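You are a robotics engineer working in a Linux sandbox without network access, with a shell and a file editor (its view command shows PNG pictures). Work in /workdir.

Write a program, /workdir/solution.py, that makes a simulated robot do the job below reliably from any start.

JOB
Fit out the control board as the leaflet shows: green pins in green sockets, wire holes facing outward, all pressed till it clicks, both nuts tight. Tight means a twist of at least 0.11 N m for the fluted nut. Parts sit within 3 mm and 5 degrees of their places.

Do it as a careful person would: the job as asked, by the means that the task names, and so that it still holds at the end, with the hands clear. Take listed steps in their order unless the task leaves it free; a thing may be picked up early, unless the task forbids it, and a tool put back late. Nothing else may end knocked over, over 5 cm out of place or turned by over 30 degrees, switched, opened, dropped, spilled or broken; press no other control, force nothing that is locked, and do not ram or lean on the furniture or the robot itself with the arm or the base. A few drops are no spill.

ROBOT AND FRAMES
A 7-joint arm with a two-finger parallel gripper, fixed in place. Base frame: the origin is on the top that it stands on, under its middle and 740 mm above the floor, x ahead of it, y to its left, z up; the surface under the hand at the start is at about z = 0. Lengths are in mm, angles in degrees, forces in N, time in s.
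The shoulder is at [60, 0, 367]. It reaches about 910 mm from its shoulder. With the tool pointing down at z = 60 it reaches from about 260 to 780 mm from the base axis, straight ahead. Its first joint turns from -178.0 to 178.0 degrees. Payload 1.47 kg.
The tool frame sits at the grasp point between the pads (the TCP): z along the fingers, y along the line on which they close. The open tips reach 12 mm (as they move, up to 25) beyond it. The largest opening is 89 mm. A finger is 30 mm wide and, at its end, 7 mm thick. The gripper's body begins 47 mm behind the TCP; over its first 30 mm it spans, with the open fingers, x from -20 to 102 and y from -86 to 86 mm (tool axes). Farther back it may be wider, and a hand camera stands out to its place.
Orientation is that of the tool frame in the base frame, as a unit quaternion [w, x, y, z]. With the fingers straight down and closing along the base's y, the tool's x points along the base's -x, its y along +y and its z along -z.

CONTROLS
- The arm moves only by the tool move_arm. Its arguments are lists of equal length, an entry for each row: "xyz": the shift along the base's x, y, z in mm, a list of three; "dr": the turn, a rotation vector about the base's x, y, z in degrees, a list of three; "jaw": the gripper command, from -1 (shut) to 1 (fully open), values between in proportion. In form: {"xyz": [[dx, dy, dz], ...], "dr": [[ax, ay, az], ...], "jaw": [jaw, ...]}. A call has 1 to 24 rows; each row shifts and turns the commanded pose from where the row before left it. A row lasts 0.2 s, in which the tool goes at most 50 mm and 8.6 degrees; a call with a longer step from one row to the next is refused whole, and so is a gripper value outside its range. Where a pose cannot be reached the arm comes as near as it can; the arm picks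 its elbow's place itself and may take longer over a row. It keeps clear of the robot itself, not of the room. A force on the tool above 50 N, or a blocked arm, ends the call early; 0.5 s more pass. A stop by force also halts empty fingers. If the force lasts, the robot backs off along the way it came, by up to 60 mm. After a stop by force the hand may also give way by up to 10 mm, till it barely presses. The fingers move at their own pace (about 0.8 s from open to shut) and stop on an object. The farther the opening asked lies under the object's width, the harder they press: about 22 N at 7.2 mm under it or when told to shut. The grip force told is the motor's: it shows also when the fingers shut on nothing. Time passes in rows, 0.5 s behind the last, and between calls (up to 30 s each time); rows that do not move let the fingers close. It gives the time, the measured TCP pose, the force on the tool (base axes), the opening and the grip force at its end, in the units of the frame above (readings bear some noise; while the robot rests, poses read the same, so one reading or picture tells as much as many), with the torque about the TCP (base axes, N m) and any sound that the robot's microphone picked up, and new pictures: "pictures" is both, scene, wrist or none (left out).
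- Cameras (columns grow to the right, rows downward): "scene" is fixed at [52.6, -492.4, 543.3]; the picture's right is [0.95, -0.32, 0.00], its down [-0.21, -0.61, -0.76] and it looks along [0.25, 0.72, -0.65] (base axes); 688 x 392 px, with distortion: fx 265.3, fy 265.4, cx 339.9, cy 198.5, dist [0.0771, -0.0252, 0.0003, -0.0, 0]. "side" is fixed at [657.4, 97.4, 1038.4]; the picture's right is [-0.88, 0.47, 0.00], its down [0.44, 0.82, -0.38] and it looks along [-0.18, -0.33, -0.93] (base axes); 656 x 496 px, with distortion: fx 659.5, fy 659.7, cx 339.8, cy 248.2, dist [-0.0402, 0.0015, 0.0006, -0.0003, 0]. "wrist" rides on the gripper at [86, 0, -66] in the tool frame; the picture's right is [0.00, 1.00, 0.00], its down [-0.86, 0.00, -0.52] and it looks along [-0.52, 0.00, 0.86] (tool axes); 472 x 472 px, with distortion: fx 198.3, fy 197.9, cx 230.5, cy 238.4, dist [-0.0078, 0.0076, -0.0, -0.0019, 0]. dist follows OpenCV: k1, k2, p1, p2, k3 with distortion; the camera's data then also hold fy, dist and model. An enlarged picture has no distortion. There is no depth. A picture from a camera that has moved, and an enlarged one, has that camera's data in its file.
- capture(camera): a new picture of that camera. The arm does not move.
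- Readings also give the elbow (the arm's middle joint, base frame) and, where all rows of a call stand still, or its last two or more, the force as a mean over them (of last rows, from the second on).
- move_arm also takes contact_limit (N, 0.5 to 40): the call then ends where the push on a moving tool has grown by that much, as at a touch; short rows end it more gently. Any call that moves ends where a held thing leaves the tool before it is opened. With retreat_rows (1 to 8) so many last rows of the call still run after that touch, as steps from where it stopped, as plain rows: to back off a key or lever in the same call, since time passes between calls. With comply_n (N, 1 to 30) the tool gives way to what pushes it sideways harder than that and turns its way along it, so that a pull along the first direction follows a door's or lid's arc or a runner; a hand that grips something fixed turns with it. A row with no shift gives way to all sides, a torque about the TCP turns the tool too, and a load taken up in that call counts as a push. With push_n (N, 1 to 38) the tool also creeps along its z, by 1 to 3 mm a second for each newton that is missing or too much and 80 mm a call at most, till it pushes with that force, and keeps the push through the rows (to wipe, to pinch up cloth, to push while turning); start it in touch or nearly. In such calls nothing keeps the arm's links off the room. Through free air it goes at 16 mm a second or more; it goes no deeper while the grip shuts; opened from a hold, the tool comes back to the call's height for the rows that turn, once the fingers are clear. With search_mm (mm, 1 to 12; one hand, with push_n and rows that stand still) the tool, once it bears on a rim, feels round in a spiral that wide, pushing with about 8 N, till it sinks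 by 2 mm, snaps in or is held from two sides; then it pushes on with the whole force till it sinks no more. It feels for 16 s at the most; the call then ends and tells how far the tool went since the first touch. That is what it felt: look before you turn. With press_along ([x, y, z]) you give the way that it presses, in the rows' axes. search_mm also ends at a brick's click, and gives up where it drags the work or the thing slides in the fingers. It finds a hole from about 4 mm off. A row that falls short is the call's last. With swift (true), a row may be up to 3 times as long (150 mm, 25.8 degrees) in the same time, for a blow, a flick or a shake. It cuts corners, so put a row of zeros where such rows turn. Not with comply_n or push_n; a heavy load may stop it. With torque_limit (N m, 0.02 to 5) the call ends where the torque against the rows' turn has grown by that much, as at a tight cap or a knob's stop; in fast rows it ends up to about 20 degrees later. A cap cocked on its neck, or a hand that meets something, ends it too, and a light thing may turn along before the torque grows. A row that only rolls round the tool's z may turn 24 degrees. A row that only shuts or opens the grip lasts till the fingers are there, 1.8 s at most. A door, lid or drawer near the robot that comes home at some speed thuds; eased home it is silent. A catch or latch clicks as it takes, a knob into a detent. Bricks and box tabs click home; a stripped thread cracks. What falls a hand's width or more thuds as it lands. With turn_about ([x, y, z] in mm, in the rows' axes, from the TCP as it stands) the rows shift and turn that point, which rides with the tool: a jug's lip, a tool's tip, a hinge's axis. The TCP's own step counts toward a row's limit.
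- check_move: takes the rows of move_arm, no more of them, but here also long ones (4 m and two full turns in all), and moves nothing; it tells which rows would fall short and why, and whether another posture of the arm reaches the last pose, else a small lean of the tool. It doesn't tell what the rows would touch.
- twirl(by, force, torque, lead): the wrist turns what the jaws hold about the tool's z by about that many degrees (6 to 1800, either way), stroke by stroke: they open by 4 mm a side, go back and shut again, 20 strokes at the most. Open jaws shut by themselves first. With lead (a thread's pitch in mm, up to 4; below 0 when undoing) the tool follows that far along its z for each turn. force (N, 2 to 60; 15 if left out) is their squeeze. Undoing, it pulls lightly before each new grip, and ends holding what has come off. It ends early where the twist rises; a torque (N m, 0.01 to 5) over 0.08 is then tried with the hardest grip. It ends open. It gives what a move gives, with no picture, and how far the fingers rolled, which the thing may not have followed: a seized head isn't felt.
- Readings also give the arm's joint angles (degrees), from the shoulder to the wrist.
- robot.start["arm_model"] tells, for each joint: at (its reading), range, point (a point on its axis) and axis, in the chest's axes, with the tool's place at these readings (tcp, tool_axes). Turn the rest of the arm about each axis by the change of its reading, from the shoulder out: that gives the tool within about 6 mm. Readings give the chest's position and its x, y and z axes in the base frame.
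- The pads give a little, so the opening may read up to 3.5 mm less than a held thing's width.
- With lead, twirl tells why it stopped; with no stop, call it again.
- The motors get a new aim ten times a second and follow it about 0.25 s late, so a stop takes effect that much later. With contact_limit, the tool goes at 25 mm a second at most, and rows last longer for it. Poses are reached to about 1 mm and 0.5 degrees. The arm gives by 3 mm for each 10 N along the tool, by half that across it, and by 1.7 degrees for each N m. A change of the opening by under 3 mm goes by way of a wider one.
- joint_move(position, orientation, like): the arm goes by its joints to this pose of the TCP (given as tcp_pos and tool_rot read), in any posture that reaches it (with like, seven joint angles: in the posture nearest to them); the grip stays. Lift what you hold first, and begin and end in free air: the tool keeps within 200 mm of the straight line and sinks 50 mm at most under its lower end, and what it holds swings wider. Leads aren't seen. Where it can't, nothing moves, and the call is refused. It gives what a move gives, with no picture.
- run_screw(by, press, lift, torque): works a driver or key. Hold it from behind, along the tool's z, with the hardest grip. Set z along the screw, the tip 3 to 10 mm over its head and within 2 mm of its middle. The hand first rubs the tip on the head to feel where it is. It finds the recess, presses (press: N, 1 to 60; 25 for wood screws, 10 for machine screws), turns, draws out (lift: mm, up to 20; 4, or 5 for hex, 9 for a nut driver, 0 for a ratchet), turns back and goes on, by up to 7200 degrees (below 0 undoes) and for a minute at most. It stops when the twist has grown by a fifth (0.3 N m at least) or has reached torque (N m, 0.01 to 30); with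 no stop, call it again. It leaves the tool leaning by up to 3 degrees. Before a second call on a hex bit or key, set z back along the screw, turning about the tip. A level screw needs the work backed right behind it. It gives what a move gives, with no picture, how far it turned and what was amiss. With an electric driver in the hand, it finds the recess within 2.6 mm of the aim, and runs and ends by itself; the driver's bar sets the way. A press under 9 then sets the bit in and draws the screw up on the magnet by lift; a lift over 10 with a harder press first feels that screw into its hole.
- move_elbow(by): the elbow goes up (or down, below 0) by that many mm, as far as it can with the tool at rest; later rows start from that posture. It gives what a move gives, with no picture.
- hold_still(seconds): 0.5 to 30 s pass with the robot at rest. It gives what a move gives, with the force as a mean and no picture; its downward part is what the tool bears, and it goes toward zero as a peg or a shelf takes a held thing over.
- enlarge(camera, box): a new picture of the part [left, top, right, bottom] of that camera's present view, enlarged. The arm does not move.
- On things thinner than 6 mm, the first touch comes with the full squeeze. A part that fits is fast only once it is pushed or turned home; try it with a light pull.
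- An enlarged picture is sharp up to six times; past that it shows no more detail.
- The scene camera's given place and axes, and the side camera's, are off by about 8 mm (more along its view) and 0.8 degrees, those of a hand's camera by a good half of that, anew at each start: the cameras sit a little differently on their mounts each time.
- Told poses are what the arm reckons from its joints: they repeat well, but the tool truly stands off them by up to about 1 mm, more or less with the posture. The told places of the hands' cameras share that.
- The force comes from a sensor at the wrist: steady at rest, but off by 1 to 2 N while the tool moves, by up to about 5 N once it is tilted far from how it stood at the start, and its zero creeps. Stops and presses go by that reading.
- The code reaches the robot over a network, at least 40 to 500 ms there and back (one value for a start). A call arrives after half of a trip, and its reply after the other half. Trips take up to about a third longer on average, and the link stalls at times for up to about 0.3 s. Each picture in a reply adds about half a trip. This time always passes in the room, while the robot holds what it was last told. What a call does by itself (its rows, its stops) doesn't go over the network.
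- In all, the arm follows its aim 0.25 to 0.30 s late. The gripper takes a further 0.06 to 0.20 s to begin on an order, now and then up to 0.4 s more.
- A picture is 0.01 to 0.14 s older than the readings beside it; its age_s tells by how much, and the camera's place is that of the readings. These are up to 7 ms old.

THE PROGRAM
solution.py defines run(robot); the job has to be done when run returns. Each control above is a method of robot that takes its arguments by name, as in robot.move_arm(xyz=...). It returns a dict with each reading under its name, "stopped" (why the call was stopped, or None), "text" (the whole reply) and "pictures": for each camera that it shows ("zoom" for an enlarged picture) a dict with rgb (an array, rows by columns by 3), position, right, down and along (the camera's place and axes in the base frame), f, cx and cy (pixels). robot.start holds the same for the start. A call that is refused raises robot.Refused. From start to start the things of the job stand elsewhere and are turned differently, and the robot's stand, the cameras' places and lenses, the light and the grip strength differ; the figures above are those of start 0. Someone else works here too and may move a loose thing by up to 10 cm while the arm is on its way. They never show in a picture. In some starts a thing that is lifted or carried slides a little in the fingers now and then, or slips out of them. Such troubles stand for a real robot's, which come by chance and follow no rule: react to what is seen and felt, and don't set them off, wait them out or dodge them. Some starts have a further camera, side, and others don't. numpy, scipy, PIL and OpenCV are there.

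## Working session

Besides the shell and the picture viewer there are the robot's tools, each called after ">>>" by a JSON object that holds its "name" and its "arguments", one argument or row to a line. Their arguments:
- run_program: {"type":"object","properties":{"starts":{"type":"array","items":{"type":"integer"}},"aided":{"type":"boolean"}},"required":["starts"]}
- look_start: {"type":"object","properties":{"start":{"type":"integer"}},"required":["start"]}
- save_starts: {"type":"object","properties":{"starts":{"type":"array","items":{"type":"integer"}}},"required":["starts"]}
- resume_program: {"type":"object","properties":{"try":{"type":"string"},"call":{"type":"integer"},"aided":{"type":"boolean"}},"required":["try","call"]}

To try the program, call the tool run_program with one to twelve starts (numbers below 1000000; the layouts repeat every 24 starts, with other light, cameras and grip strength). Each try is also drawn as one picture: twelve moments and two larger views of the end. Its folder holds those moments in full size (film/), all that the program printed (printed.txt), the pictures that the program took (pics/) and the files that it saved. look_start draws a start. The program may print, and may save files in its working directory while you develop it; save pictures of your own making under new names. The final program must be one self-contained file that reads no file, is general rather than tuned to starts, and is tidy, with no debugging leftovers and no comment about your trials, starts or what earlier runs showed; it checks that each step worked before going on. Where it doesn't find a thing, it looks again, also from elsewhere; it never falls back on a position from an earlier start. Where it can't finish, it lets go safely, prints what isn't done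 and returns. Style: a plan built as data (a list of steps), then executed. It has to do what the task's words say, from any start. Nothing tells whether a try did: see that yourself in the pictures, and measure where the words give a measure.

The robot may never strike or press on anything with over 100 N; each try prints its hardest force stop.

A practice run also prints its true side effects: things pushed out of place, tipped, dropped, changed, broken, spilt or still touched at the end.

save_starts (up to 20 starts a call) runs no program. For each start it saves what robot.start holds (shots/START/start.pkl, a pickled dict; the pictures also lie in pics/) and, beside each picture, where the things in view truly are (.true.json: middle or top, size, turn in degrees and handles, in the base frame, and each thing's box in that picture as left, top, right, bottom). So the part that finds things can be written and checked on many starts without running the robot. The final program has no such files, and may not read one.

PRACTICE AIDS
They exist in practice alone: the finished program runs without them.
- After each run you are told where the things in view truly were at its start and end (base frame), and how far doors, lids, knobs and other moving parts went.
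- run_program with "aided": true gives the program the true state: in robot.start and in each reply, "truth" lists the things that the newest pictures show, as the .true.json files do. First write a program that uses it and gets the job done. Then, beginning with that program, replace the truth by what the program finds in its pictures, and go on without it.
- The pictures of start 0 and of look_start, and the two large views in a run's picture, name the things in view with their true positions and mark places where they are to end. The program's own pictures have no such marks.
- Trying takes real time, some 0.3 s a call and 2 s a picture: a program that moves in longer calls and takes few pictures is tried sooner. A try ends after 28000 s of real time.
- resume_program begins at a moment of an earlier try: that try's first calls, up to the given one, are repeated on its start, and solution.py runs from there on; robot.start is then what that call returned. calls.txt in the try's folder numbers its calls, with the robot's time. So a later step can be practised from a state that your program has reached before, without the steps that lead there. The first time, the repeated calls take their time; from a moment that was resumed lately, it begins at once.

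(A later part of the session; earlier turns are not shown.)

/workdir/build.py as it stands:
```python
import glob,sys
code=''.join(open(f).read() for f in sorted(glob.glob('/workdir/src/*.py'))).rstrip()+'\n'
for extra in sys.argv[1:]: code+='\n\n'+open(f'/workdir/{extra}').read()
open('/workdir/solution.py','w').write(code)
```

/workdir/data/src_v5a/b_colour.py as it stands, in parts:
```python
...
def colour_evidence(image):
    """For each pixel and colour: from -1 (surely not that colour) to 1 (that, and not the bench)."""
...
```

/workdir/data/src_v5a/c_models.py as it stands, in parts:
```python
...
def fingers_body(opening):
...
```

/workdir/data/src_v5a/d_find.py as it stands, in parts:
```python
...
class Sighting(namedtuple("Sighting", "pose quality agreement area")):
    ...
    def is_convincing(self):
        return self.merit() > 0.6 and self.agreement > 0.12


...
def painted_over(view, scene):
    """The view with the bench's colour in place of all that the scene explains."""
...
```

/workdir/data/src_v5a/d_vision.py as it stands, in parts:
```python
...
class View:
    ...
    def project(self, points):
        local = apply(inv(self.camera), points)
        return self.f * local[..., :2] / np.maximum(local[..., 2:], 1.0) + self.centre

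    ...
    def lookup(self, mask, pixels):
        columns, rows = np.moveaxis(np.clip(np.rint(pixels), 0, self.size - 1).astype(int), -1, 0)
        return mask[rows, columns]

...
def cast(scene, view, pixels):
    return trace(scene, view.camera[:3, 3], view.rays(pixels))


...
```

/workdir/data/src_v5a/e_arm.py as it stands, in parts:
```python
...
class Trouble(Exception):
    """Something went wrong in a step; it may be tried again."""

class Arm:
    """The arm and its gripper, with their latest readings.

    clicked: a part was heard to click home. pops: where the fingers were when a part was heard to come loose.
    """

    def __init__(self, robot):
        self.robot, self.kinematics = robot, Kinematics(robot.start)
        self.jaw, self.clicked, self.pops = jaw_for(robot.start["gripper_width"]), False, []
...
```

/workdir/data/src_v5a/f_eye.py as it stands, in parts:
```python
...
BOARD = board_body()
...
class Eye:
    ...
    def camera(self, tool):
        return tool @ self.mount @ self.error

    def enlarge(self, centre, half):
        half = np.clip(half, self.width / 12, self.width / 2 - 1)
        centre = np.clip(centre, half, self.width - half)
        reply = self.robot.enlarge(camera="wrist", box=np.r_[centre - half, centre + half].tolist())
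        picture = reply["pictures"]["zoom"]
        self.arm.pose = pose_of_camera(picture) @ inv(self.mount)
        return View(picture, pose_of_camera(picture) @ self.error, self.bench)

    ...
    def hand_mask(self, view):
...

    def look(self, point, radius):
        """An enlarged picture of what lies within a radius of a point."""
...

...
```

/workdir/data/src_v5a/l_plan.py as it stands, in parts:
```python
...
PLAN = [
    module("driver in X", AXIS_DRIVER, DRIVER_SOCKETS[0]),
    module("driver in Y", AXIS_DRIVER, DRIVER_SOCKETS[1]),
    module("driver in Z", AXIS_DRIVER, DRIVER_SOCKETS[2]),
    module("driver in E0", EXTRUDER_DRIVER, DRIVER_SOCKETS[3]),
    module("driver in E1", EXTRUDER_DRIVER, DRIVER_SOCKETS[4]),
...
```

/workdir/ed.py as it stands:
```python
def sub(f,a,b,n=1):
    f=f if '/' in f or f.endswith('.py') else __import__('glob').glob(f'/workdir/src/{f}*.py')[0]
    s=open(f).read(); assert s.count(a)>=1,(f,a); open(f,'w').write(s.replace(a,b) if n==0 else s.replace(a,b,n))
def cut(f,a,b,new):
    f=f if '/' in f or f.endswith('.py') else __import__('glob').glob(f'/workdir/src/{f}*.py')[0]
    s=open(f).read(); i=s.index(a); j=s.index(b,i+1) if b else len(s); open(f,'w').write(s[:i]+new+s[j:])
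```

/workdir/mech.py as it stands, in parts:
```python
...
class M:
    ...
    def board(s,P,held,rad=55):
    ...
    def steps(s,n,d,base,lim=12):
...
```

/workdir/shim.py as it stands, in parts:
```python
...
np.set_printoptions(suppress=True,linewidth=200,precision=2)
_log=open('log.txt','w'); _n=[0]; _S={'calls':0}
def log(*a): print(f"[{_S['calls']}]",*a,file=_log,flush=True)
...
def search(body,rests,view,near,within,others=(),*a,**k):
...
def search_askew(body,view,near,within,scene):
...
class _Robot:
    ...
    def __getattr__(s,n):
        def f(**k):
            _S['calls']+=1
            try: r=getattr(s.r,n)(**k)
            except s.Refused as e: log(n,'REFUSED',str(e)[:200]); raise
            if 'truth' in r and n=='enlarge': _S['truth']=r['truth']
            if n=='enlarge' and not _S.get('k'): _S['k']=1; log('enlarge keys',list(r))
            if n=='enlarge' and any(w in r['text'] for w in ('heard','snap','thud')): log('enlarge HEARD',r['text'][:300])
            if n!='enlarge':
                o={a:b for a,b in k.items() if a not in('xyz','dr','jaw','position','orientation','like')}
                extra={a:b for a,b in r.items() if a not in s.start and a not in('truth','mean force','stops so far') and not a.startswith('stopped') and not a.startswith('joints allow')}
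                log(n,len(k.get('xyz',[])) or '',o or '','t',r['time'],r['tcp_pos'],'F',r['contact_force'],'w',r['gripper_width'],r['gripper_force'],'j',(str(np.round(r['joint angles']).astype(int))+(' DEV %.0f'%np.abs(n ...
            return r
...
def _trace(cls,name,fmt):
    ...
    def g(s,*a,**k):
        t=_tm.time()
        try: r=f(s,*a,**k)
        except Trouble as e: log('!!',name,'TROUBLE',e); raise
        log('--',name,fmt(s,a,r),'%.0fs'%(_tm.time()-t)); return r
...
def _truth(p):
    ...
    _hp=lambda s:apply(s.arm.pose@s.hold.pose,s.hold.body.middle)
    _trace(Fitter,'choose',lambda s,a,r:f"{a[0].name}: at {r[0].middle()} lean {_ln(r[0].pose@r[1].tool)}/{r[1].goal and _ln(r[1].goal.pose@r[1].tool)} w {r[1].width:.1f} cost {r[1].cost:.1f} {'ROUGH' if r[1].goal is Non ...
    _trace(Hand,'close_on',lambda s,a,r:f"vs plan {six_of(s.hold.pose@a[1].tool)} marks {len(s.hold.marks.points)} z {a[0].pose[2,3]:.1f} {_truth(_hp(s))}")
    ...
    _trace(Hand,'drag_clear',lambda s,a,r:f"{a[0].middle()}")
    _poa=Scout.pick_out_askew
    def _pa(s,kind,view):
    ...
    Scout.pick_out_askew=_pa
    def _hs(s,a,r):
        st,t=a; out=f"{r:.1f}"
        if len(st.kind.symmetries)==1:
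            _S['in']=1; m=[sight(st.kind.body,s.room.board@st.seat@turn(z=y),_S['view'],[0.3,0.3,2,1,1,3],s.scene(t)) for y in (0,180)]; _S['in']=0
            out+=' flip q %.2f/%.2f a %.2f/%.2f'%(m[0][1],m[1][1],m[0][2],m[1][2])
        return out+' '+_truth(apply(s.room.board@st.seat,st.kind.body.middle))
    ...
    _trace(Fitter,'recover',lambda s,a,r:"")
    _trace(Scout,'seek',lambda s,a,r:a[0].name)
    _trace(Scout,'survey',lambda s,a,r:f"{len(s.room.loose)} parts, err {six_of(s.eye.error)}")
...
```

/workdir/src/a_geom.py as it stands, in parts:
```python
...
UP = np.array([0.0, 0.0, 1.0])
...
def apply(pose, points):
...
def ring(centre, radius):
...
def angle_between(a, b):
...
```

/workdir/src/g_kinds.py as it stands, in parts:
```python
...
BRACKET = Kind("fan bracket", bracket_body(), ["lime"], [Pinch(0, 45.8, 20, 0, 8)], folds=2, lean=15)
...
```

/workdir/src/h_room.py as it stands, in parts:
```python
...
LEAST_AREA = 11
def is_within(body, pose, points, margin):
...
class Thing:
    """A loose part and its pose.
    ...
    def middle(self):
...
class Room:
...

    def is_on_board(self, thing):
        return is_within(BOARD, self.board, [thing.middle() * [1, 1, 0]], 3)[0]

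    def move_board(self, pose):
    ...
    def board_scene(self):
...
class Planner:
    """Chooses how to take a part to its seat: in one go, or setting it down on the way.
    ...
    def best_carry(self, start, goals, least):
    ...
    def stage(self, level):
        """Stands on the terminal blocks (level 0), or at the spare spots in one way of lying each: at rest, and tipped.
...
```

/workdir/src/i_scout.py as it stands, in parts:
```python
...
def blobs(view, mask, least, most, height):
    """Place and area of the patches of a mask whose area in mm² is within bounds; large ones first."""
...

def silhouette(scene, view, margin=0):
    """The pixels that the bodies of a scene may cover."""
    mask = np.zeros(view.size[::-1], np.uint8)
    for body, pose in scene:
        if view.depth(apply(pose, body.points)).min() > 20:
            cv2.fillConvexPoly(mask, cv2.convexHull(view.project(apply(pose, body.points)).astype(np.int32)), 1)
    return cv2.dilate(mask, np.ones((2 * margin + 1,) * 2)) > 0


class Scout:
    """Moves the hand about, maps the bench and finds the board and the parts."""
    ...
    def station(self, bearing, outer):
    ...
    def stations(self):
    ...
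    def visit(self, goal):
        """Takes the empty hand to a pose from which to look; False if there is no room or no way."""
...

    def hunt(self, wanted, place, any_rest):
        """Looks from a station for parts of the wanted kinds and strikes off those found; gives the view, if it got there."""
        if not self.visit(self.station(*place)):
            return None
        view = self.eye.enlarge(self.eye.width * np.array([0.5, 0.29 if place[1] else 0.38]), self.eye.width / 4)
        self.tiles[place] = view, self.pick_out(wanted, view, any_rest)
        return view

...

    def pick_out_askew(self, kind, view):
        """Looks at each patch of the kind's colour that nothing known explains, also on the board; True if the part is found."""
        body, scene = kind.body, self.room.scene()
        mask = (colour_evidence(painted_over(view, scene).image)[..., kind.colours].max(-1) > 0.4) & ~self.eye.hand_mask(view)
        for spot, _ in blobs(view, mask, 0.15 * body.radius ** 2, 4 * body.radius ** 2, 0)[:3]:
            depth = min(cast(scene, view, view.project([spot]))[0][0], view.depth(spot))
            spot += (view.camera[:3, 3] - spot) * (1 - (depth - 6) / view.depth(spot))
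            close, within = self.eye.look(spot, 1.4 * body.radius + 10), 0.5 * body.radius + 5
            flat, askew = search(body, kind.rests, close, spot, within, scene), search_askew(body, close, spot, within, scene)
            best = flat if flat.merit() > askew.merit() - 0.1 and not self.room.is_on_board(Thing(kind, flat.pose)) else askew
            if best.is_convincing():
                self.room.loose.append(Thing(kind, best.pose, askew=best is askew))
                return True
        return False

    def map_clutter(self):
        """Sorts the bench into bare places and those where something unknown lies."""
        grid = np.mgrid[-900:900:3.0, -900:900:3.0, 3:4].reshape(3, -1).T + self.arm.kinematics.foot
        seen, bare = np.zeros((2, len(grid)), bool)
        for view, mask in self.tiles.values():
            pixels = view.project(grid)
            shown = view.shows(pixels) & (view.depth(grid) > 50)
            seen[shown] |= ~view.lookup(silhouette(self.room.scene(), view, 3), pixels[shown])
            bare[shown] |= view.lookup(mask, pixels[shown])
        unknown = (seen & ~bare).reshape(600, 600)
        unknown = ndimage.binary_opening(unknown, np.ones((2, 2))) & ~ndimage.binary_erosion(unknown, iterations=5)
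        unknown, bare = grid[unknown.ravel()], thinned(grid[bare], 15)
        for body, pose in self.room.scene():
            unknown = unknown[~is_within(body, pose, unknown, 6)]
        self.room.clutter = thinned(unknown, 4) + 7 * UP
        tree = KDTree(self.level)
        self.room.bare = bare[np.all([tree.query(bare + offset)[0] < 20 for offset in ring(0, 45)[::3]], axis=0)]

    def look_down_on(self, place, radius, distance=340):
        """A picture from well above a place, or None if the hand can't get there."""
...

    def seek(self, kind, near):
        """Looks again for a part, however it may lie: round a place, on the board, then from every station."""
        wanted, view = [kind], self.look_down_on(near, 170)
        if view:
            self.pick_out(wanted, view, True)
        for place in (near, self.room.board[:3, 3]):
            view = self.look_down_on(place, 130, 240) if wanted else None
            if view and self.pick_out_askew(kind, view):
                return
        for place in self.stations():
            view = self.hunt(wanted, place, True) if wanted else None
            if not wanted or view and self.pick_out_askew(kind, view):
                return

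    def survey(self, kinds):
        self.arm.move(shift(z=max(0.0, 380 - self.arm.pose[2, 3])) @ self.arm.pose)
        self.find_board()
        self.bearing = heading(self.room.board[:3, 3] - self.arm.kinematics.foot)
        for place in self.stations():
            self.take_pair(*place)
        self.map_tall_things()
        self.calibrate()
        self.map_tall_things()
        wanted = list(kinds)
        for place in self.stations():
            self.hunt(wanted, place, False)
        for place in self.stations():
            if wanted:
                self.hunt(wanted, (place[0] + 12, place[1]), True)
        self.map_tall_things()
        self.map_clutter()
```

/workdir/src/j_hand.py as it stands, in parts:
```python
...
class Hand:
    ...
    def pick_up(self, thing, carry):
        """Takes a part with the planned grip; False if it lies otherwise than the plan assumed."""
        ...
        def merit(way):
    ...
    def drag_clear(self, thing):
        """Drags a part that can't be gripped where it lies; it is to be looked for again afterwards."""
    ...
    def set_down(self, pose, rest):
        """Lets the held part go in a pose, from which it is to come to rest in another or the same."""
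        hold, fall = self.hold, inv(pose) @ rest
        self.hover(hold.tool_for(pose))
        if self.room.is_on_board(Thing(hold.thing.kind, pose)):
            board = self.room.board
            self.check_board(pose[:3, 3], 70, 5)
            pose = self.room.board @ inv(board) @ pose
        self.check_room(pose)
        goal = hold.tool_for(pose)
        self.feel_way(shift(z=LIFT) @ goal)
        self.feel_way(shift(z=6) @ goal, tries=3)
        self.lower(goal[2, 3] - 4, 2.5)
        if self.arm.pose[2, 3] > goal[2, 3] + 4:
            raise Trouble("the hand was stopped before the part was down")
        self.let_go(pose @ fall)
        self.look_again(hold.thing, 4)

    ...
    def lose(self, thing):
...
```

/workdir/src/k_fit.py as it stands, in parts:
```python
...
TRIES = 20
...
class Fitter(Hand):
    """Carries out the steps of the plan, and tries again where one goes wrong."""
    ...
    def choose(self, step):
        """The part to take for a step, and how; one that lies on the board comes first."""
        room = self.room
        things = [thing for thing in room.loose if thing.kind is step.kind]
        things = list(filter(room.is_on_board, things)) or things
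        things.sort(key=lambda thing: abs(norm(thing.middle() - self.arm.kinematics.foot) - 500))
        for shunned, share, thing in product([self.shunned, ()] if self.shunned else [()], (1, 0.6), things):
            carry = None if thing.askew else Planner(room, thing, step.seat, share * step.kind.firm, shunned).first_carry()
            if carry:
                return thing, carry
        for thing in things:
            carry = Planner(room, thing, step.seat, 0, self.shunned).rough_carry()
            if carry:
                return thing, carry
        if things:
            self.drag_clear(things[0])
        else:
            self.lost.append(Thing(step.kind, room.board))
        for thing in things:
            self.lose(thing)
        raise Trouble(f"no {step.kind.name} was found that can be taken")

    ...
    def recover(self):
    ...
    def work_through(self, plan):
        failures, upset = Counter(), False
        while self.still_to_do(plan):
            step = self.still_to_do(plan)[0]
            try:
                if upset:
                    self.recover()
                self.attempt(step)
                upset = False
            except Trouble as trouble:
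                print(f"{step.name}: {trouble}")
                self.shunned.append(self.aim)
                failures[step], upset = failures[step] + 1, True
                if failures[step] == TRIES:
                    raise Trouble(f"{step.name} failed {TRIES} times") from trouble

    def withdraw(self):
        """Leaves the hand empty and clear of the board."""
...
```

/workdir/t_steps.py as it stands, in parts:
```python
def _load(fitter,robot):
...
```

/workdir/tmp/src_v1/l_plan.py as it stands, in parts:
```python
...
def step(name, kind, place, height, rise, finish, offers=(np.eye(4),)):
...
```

```bash
cd /workdir && cat > e2.py <<'E'
from ed import *
cut('i_scout','    def pick_out_askew(','    def map_clutter','')
cut('i_scout','    def hunt(self','    def map_clutter','''    def station_view(self, bearing, outer):
        """A picture of the bench from a station, or None if the hand can't get there."""
        if not self.visit(self.station(bearing, outer)):
            return None
        return self.eye.enlarge(self.eye.width * np.array([0.5, 0.29 if outer else 0.38]), self.eye.width / 4)

    def bare_mask(self, view):
        return ~self.eye.hand_mask(view) & (colour_evidence(view.image)[..., 1:].max(-1) < 0.25)

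    def is_known(self, kind, spot):
        return any(is_within(t.kind.body, t.pose, [spot], 4)[0] for t in self.room.loose if t.kind is not BRACKET or kind is BRACKET)

    def hunt(self, wanted, place, any_rest):
        """Takes a closer look at each patch of a wanted colour that shows from a station, and strikes off the parts found."""
        view = self.station_view(*place)
        if view is None:
            return
        evidence, bare = colour_evidence(view.image), self.bare_mask(view)
        hidden = self.eye.hand_mask(view) | silhouette(self.room.board_scene(), view)
        for kind in list(dict.fromkeys(wanted)):
            body, mask = kind.body, (evidence[..., kind.colours].max(-1) > 0.3) & ~hidden
            for spot, area in blobs(view, mask, 0.15 * body.radius ** 2, 4 * body.radius ** 2, body.middle[2] / 2):
                if kind in wanted and not self.is_known(kind, spot) and stands_free(spot, area, view, bare):
                    close = self.eye.look(spot, 1.4 * body.radius + 10)
                    others = [(fingers_body(self.arm.opening), self.arm.pose)] + self.room.scene()
                    sighting = search(body, kind.rests if any_rest else kind.rests[:1], close, spot, 0.5 * body.radius + 5, others)
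                    if sighting.is_convincing():
                        self.room.loose.append(Thing(kind, sighting.pose))
                        wanted.remove(kind)
        self.tiles[place] = view, bare

''')
sub('i_scout','''def silhouette(''','''def stands_free(spot, area, view, bare):
    return view.lookup(bare, view.project(ring(spot, 0.75 * np.sqrt(area) + 9))).mean() > 0.3


def silhouette(''')
cut('i_scout','    def seek(self','    def survey(','''    def leads(self, kind, view):
        """The places of patches of the kind's colour that nothing known explains, on the bench or on the board."""
        body, scene, bare, spots = kind.body, self.room.scene(), self.bare_mask(view), []
        mask = (colour_evidence(painted_over(view, scene).image)[..., kind.colours].max(-1) > 0.3) & ~self.eye.hand_mask(view)
        for spot, area in blobs(view, mask, 0.15 * body.radius ** 2, 4 * body.radius ** 2, 0):
            depth = min(cast(scene, view, view.project([spot]))[0][0], view.depth(spot))
            spot += (view.camera[:3, 3] - spot) * (1 - (depth - 6) / view.depth(spot))
            if not self.is_known(kind, spot) and (self.room.is_over_board(spot, 10) or stands_free(spot, area, view, bare)):
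                spots.append(spot)
        return spots[:4]

    def examine(self, kind, spot):
        """Looks from close by whether a part lies at a spot, in whatever way; True if it does."""
        body, room = kind.body, self.room
        radius, within = 1.4 * body.radius + 10, 0.5 * body.radius + 5
        view = self.look_down_on(spot, radius, 150 + radius) or self.look_down_on(spot, radius)
        if view is None:
            return False
        scene = [(fingers_body(self.arm.opening), self.arm.pose)] + room.scene()
        best = flat = search(body, kind.rests, view, spot, within, scene)
        on_board = room.is_over_board(apply(flat.pose, body.middle), 3)
        if on_board or room.is_over_board(spot, body.radius) or 0.4 < flat.merit() < 0.7:
            askew = search_askew(body, view, spot, within, scene)
            best = askew if on_board or askew.merit() > flat.merit() + 0.1 else flat
        thing = Thing(kind, best.pose, askew=best is not flat)
        if not best.is_convincing() or self.is_known(kind, thing.middle()):
            return False
        room.loose.append(thing)
        return True

    def seek(self, kind, near, aside=0):
        """Looks again for a part: round a place, on the board, then from every station; True if it is found."""
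        def views():
            yield self.look_down_on(near, 170)
            yield self.look_down_on(self.room.board[:3, 3], 130, 240)
            for bearing, outer in sorted(self.stations(), key=lambda place: norm(self.station(*place)[:2, 3] - near[:2])):
                yield self.station_view(bearing + aside, outer)

        examined = []
        for view in filter(None, views()):
            for spot in self.leads(kind, view):
                if all(norm(spot - other) > 15 for other in examined):
                    examined.append(spot)
                    if self.examine(kind, spot):
                        return True
        return False

''')
sub('h_room','''    def is_on_board(self, thing):
        return is_within(BOARD, self.board, [thing.middle() * [1, 1, 0]], 3)[0]
''','''    def is_over_board(self, point, margin):
        return is_within(BOARD, self.board, [point * [1, 1, 0]], margin)[0]

    def is_on_board(self, thing):
        return self.is_over_board(thing.middle(), 3)
''')
sub('j_hand','self.room.is_on_board(Thing(hold.thing.kind, pose))','self.room.is_over_board(pose[:3, 3], 3)')
sub('e_arm','''class Arm:''','''class Defeat(Exception):
    """The work can't go on."""


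class Arm:''')
sub('k_fit','''        room = self.room
        things = [thing for thing in room.loose if thing.kind is step.kind]
''','''        room = self.room
        if all(thing.kind is not step.kind for thing in room.loose):
            if not any(self.scout.seek(step.kind, room.board[:3, 3], aside) for aside in (12, -12)):
                raise Defeat(f"no {step.kind.name} was found")
        things = [thing for thing in room.loose if thing.kind is step.kind]
''')
sub('k_fit','''        if things:
            self.drag_clear(things[0])
        else:
            self.lost.append(Thing(step.kind, room.board))
        for thing in things:
            self.lose(thing)
        raise Trouble(f"no {step.kind.name} was found that can be taken")''','''        self.drag_clear(things[0])
        for thing in things:
            self.lose(thing)
        raise Trouble(f"the {step.kind.name} could not be gripped where it lay")''')
sub('k_fit','raise Trouble(f"{step.name} failed {TRIES} times") from trouble','raise Defeat(f"{step.name} failed {TRIES} times") from trouble')
sub('l_plan','except Trouble as trouble:','except (Trouble, Defeat) as trouble:')
cut('shim.py','    _poa=Scout.pick_out_askew','    def _hs(','''    _trace(Scout,'leads',lambda s,a,r:f"{a[0].name} {[x.round() for x in r]}")
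    _trace(Scout,'examine',lambda s,a,r:f"{r} {_truth(a[1])}")
''')
sub('shim.py',"_trace(Scout,'seek',lambda s,a,r:a[0].name)","_trace(Scout,'seek',lambda s,a,r:f'{a[0].name} {r}')")
sub('shim.py',"""            _S['calls']+=1
""","""            _S['calls']+=1
            if _tm.time()-_T0>_CAP and not _S.get('over'): _S['over']=1; raise Defeat('DEV TIME CAP')
""")
sub('shim.py',"_log=open(","_T0=_tm.time(); _CAP=2400\n_log=open(")
sub('shim.py',"""{'ROUGH' if r[1].goal is None else 'STAGE' if r[1].goal.onward else ''}""","""{'ROUGH' if r[1].goal is None else ('STAGE' if r[1].goal.pose is r[1].goal.rest else 'TIP') if r[1].goal.onward else ''}""")
for f in ('t_steps.py','t_x.py'): sub(f,'except Trouble as e','except (Trouble,Defeat) as e')
E
python3 e2.py
cat > t_y.py <<'E'
def run(robot):
    robot=_Robot(robot); f=Fitter(robot); _load(f,robot); arm=f.arm; t=_tm.time()
    cfg=eval(open('/workdir/steps.txt').read()); key=int(round(robot.start['tcp_pos'][0])); jobs=cfg.get(key,cfg[None])
    def restno(th): return int(np.argmin([min(angle_between(th.pose[2,:3],a[:3,:3]@r[2,:3]) for a in th.kind.symmetries) for r in th.kind.rests]))
    for k,rests in jobs:
        st=PLAN[k]; kind=st.kind
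        try:
            th=min([x for x in f.room.loose if x.kind is kind],key=lambda x:abs(norm(x.middle()-arm.kinematics.foot)-500))
            rest_of=[x for x in f.room.loose if x.kind is kind and x is not th]
            for r in rests:
                for _ in range(3):
                    P=Planner(f.room,th,st.seat,0,()); c=None
                    for goals in P.stage(r+1):
                        for g in goals: g.onward=lambda:True
                        c=c or P.best_carry(P.start,goals,7)
                    if c is None: log('NO TOPPLE PLAN'); break
                    if f.pick_up(th,c): f.set_down(c.goal.pose,c.goal.rest); break
                log('TOPPLED',kind.name,'want',r,'got',restno(th))
            f.lose(th); f.recover()
            th=[x for x in f.room.loose if x.kind is kind and x not in rest_of][0]
            log('FOUND',kind.name,restno(th),th.askew); hist=[restno(th)]
            for _ in range(6):
                if restno(th)==0: break
                P=Planner(f.room,th,st.seat,kind.firm*0.6,()); c=None
                for lv in range(1,restno(th)+2):
                    for goals in P.stage(lv):
                        if kind.perches:
                            for g in goals: g.onward=lambda:True
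                        c=c or P.best_carry(P.start,goals,LEAST_AREA)
                if c is None: log('NO UP PLAN'); break
                log('UP lean',_ln(th.pose@c.tool),_ln(c.goal.pose@c.tool),c.width)
                if f.pick_up(th,c): f.set_down(c.goal.pose,c.goal.rest)
                hist.append(restno(th))
            print(kind.name,rests,hist); log('RESULT',kind.name,rests,hist)
        except (Trouble,IndexError,ValueError) as e:
            print(kind.name,rests,'FAILED',e); log('RESULT FAILED',e)
            try: f.recover()
            except Trouble as e: print('recover',e)
        except Defeat as e: print(e); break
    f.withdraw(); print('real %.0f'%(_tm.time()-t))
E
echo "{None:[(0,[1]),(0,[3]),(3,[1,5]),(14,[1,2])], 437:[(10,[3]),(10,[1,5]),(16,[1,2]),(8,[1]),(11,[1])]}" > steps.txt
sed -i 's/_CAP=2400/_CAP=1500/' shim.py; python3 build.py shim.py t_steps.py t_y.py && python3 -c "import solution"
```

```text
(no output)
```

>>> {"name": "run_program", "arguments": {
  "starts": [0,4],
  "aided": true
}}

```text
start 0: the program ran to its end; ended at 461 s after 272 calls; force stops 0; side effects: none; picture: runs/026_start0/film.png
truly, at the start (base frame, mm): control board middle [455.0, -267.0, 31.0], turned 176.0 degrees; tall spacer middle [569.0, -123.0, 16.0], turned 70.0 degrees; tall spacer middle [766.0, -412.0, 16.0], turned -148.0 degrees; fan bracket middle [285.0, -295.0, 7.0], turned -92.0 degrees; axis driver middle [648.0, -263.0, 11.0], turned 144.0 degrees; axis driver middle [646.0, -83.0, 11.0], turned 150.0 degrees; axis driver middle [710.0, -171.0, 11.0], turned 11.0 degrees; extruder driver middle [649.0, -199.0, 11.0], turned -46.0 degrees; extruder driver middle [329.0, -57.0, 11.0], turned -19.0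 degrees; radio module middle [593.0, -348.0, 7.0], turned 104.0 degrees; terminal block middle [112.0, -177.0, 12.0], turned -62.0 degrees; terminal block middle [482.0, -72.0, 12.0], turned 101.0 degrees; terminal block middle [292.0, -45.0, 12.0], turned -133.0 degrees; flat fuse middle [217.0, -253.0, 3.0], turned -57.0 degrees; flat fuse middle [410.0, -84.0, 3.0], turned -171.0 degrees; fluted nut middle [126.0, -321.0, 6.0], turned -53.0 degrees
truly, at the end (base frame, mm): control board middle [455.0, -267.0, 31.0], turned 176.0 degrees; tall spacer middle [569.0, -123.0, 16.0], turned 70.0 degrees; tall spacer middle [766.0, -412.0, 16.0], turned -148.0 degrees; fan bracket middle [285.0, -295.0, 7.0], turned -92.0 degrees; axis driver middle [648.0, -263.0, 11.0], turned 144.0 degrees; axis driver middle [463.0, 26.0, 11.0], turned -150.0 degrees; axis driver middle [710.0, -171.0, 11.0], turned 11.0 degrees; extruder driver middle [562.0, -21.0, 11.0], turned 90.0 degrees; extruder driver middle [329.0, -57.0, 11.0], turned -19.0 degrees; radio module middle [593.0, -348.0, 7.0], turned 104.0 degrees; terminal block middle [112.0, -177.0, 12.0], turned -62.0 degrees; terminal block middle [482.0, -72.0, 12.0], turned 101.0 degrees; terminal block middle [292.0, -45.0, 12.0], turned -133.0 degrees; flat fuse middle [217.0, -253.0, 3.0], turned -57.0 degrees; flat fuse middle [410.0, -84.0, 3.0], turned -171.0 degrees; fluted nut middle [126.0, -321.0, 6.0], turned -53.0 degrees
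axis driver [1] FAILED the axis driver is not where it was expected
axis driver [3] [4, 4, 0]
extruder driver [1, 5] [5, 1, 0]
fluted nut [1, 2] [0]
real 397

start 4: the program ran to its end; ended at 817 s after 436 calls; force stops 4, the hardest at 59 N; side effects: none; picture: runs/026_start4/film.png
truly, at the start (base frame, mm): control board middle [450.0, -263.0, 31.0], turned 180.0 degrees; tall spacer middle [522.0, -92.0, 16.0], turned 18.0 degrees; tall spacer middle [661.0, -312.0, 16.0], turned -108.0 degrees; fan bracket middle [303.0, -291.0, 7.0], turned -89.0 degrees; axis driver middle [542.0, -138.0, 11.0], turned 53.0 degrees; axis driver middle [619.0, -255.0, 11.0], turned 81.0 degrees; axis driver middle [461.0, -384.0, 11.0], turned 25.0 degrees; extruder driver middle [689.0, -181.0, 11.0], turned -78.0 degrees; extruder driver middle [624.0, -364.0, 11.0], turned -35.0 degrees; radio module middle [760.0, -198.0, 7.0], turned 105.0 degrees; terminal block middle [415.0, -112.0, 12.0], turned 104.0 degrees; terminal block middle [569.0, -101.0, 12.0], turned -28.0 degrees; terminal block middle [248.0, -103.0, 12.0], turned -6.0 degrees; flat fuse middle [478.0, -91.0, 3.0], turned -108.0 degrees; flat fuse middle [347.0, -112.0, 3.0], turned 67.0 degrees; fluted nut middle [217.0, -260.0, 6.0], turned -113.0 degrees
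truly, at the end (base frame, mm): control board middle [450.0, -263.0, 31.0], turned 180.0 degrees; tall spacer middle [549.0, 53.0, 16.0], turned -30.0 degrees; tall spacer middle [661.0, -312.0, 16.0], turned -108.0 degrees; fan bracket middle [303.0, -291.0, 7.0], turned -89.0 degrees; axis driver middle [542.0, -138.0, 11.0], turned 53.0 degrees; axis driver middle [619.0, -255.0, 11.0], turned 81.0 degrees; axis driver middle [461.0, -384.0, 11.0], turned 25.0 degrees; extruder driver middle [689.0, -181.0, 11.0], turned -78.0 degrees; extruder driver middle [624.0, -364.0, 11.0], turned -35.0 degrees; radio module middle [516.0, 9.0, 11.0], turned 90.0 degrees; terminal block middle [415.0, -112.0, 12.0], turned 104.0 degrees; terminal block middle [569.0, -101.0, 12.0], turned -28.0 degrees; terminal block middle [248.0, -103.0, 12.0], turned -6.0 degrees; flat fuse middle [478.0, -91.0, 3.0], turned -108.0 degrees; flat fuse middle [347.0, -112.0, 3.0], turned 67.0 degrees; fluted nut middle [217.0, -260.0, 6.0], turned -113.0 degrees
radio module [3] [0]
radio module [1, 5] FAILED the radio module is not where it was expected
fan [1, 2] [2, 1, 0]
blue fuse [1] [0]
spacer [1] [1, 0]
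real 728
```

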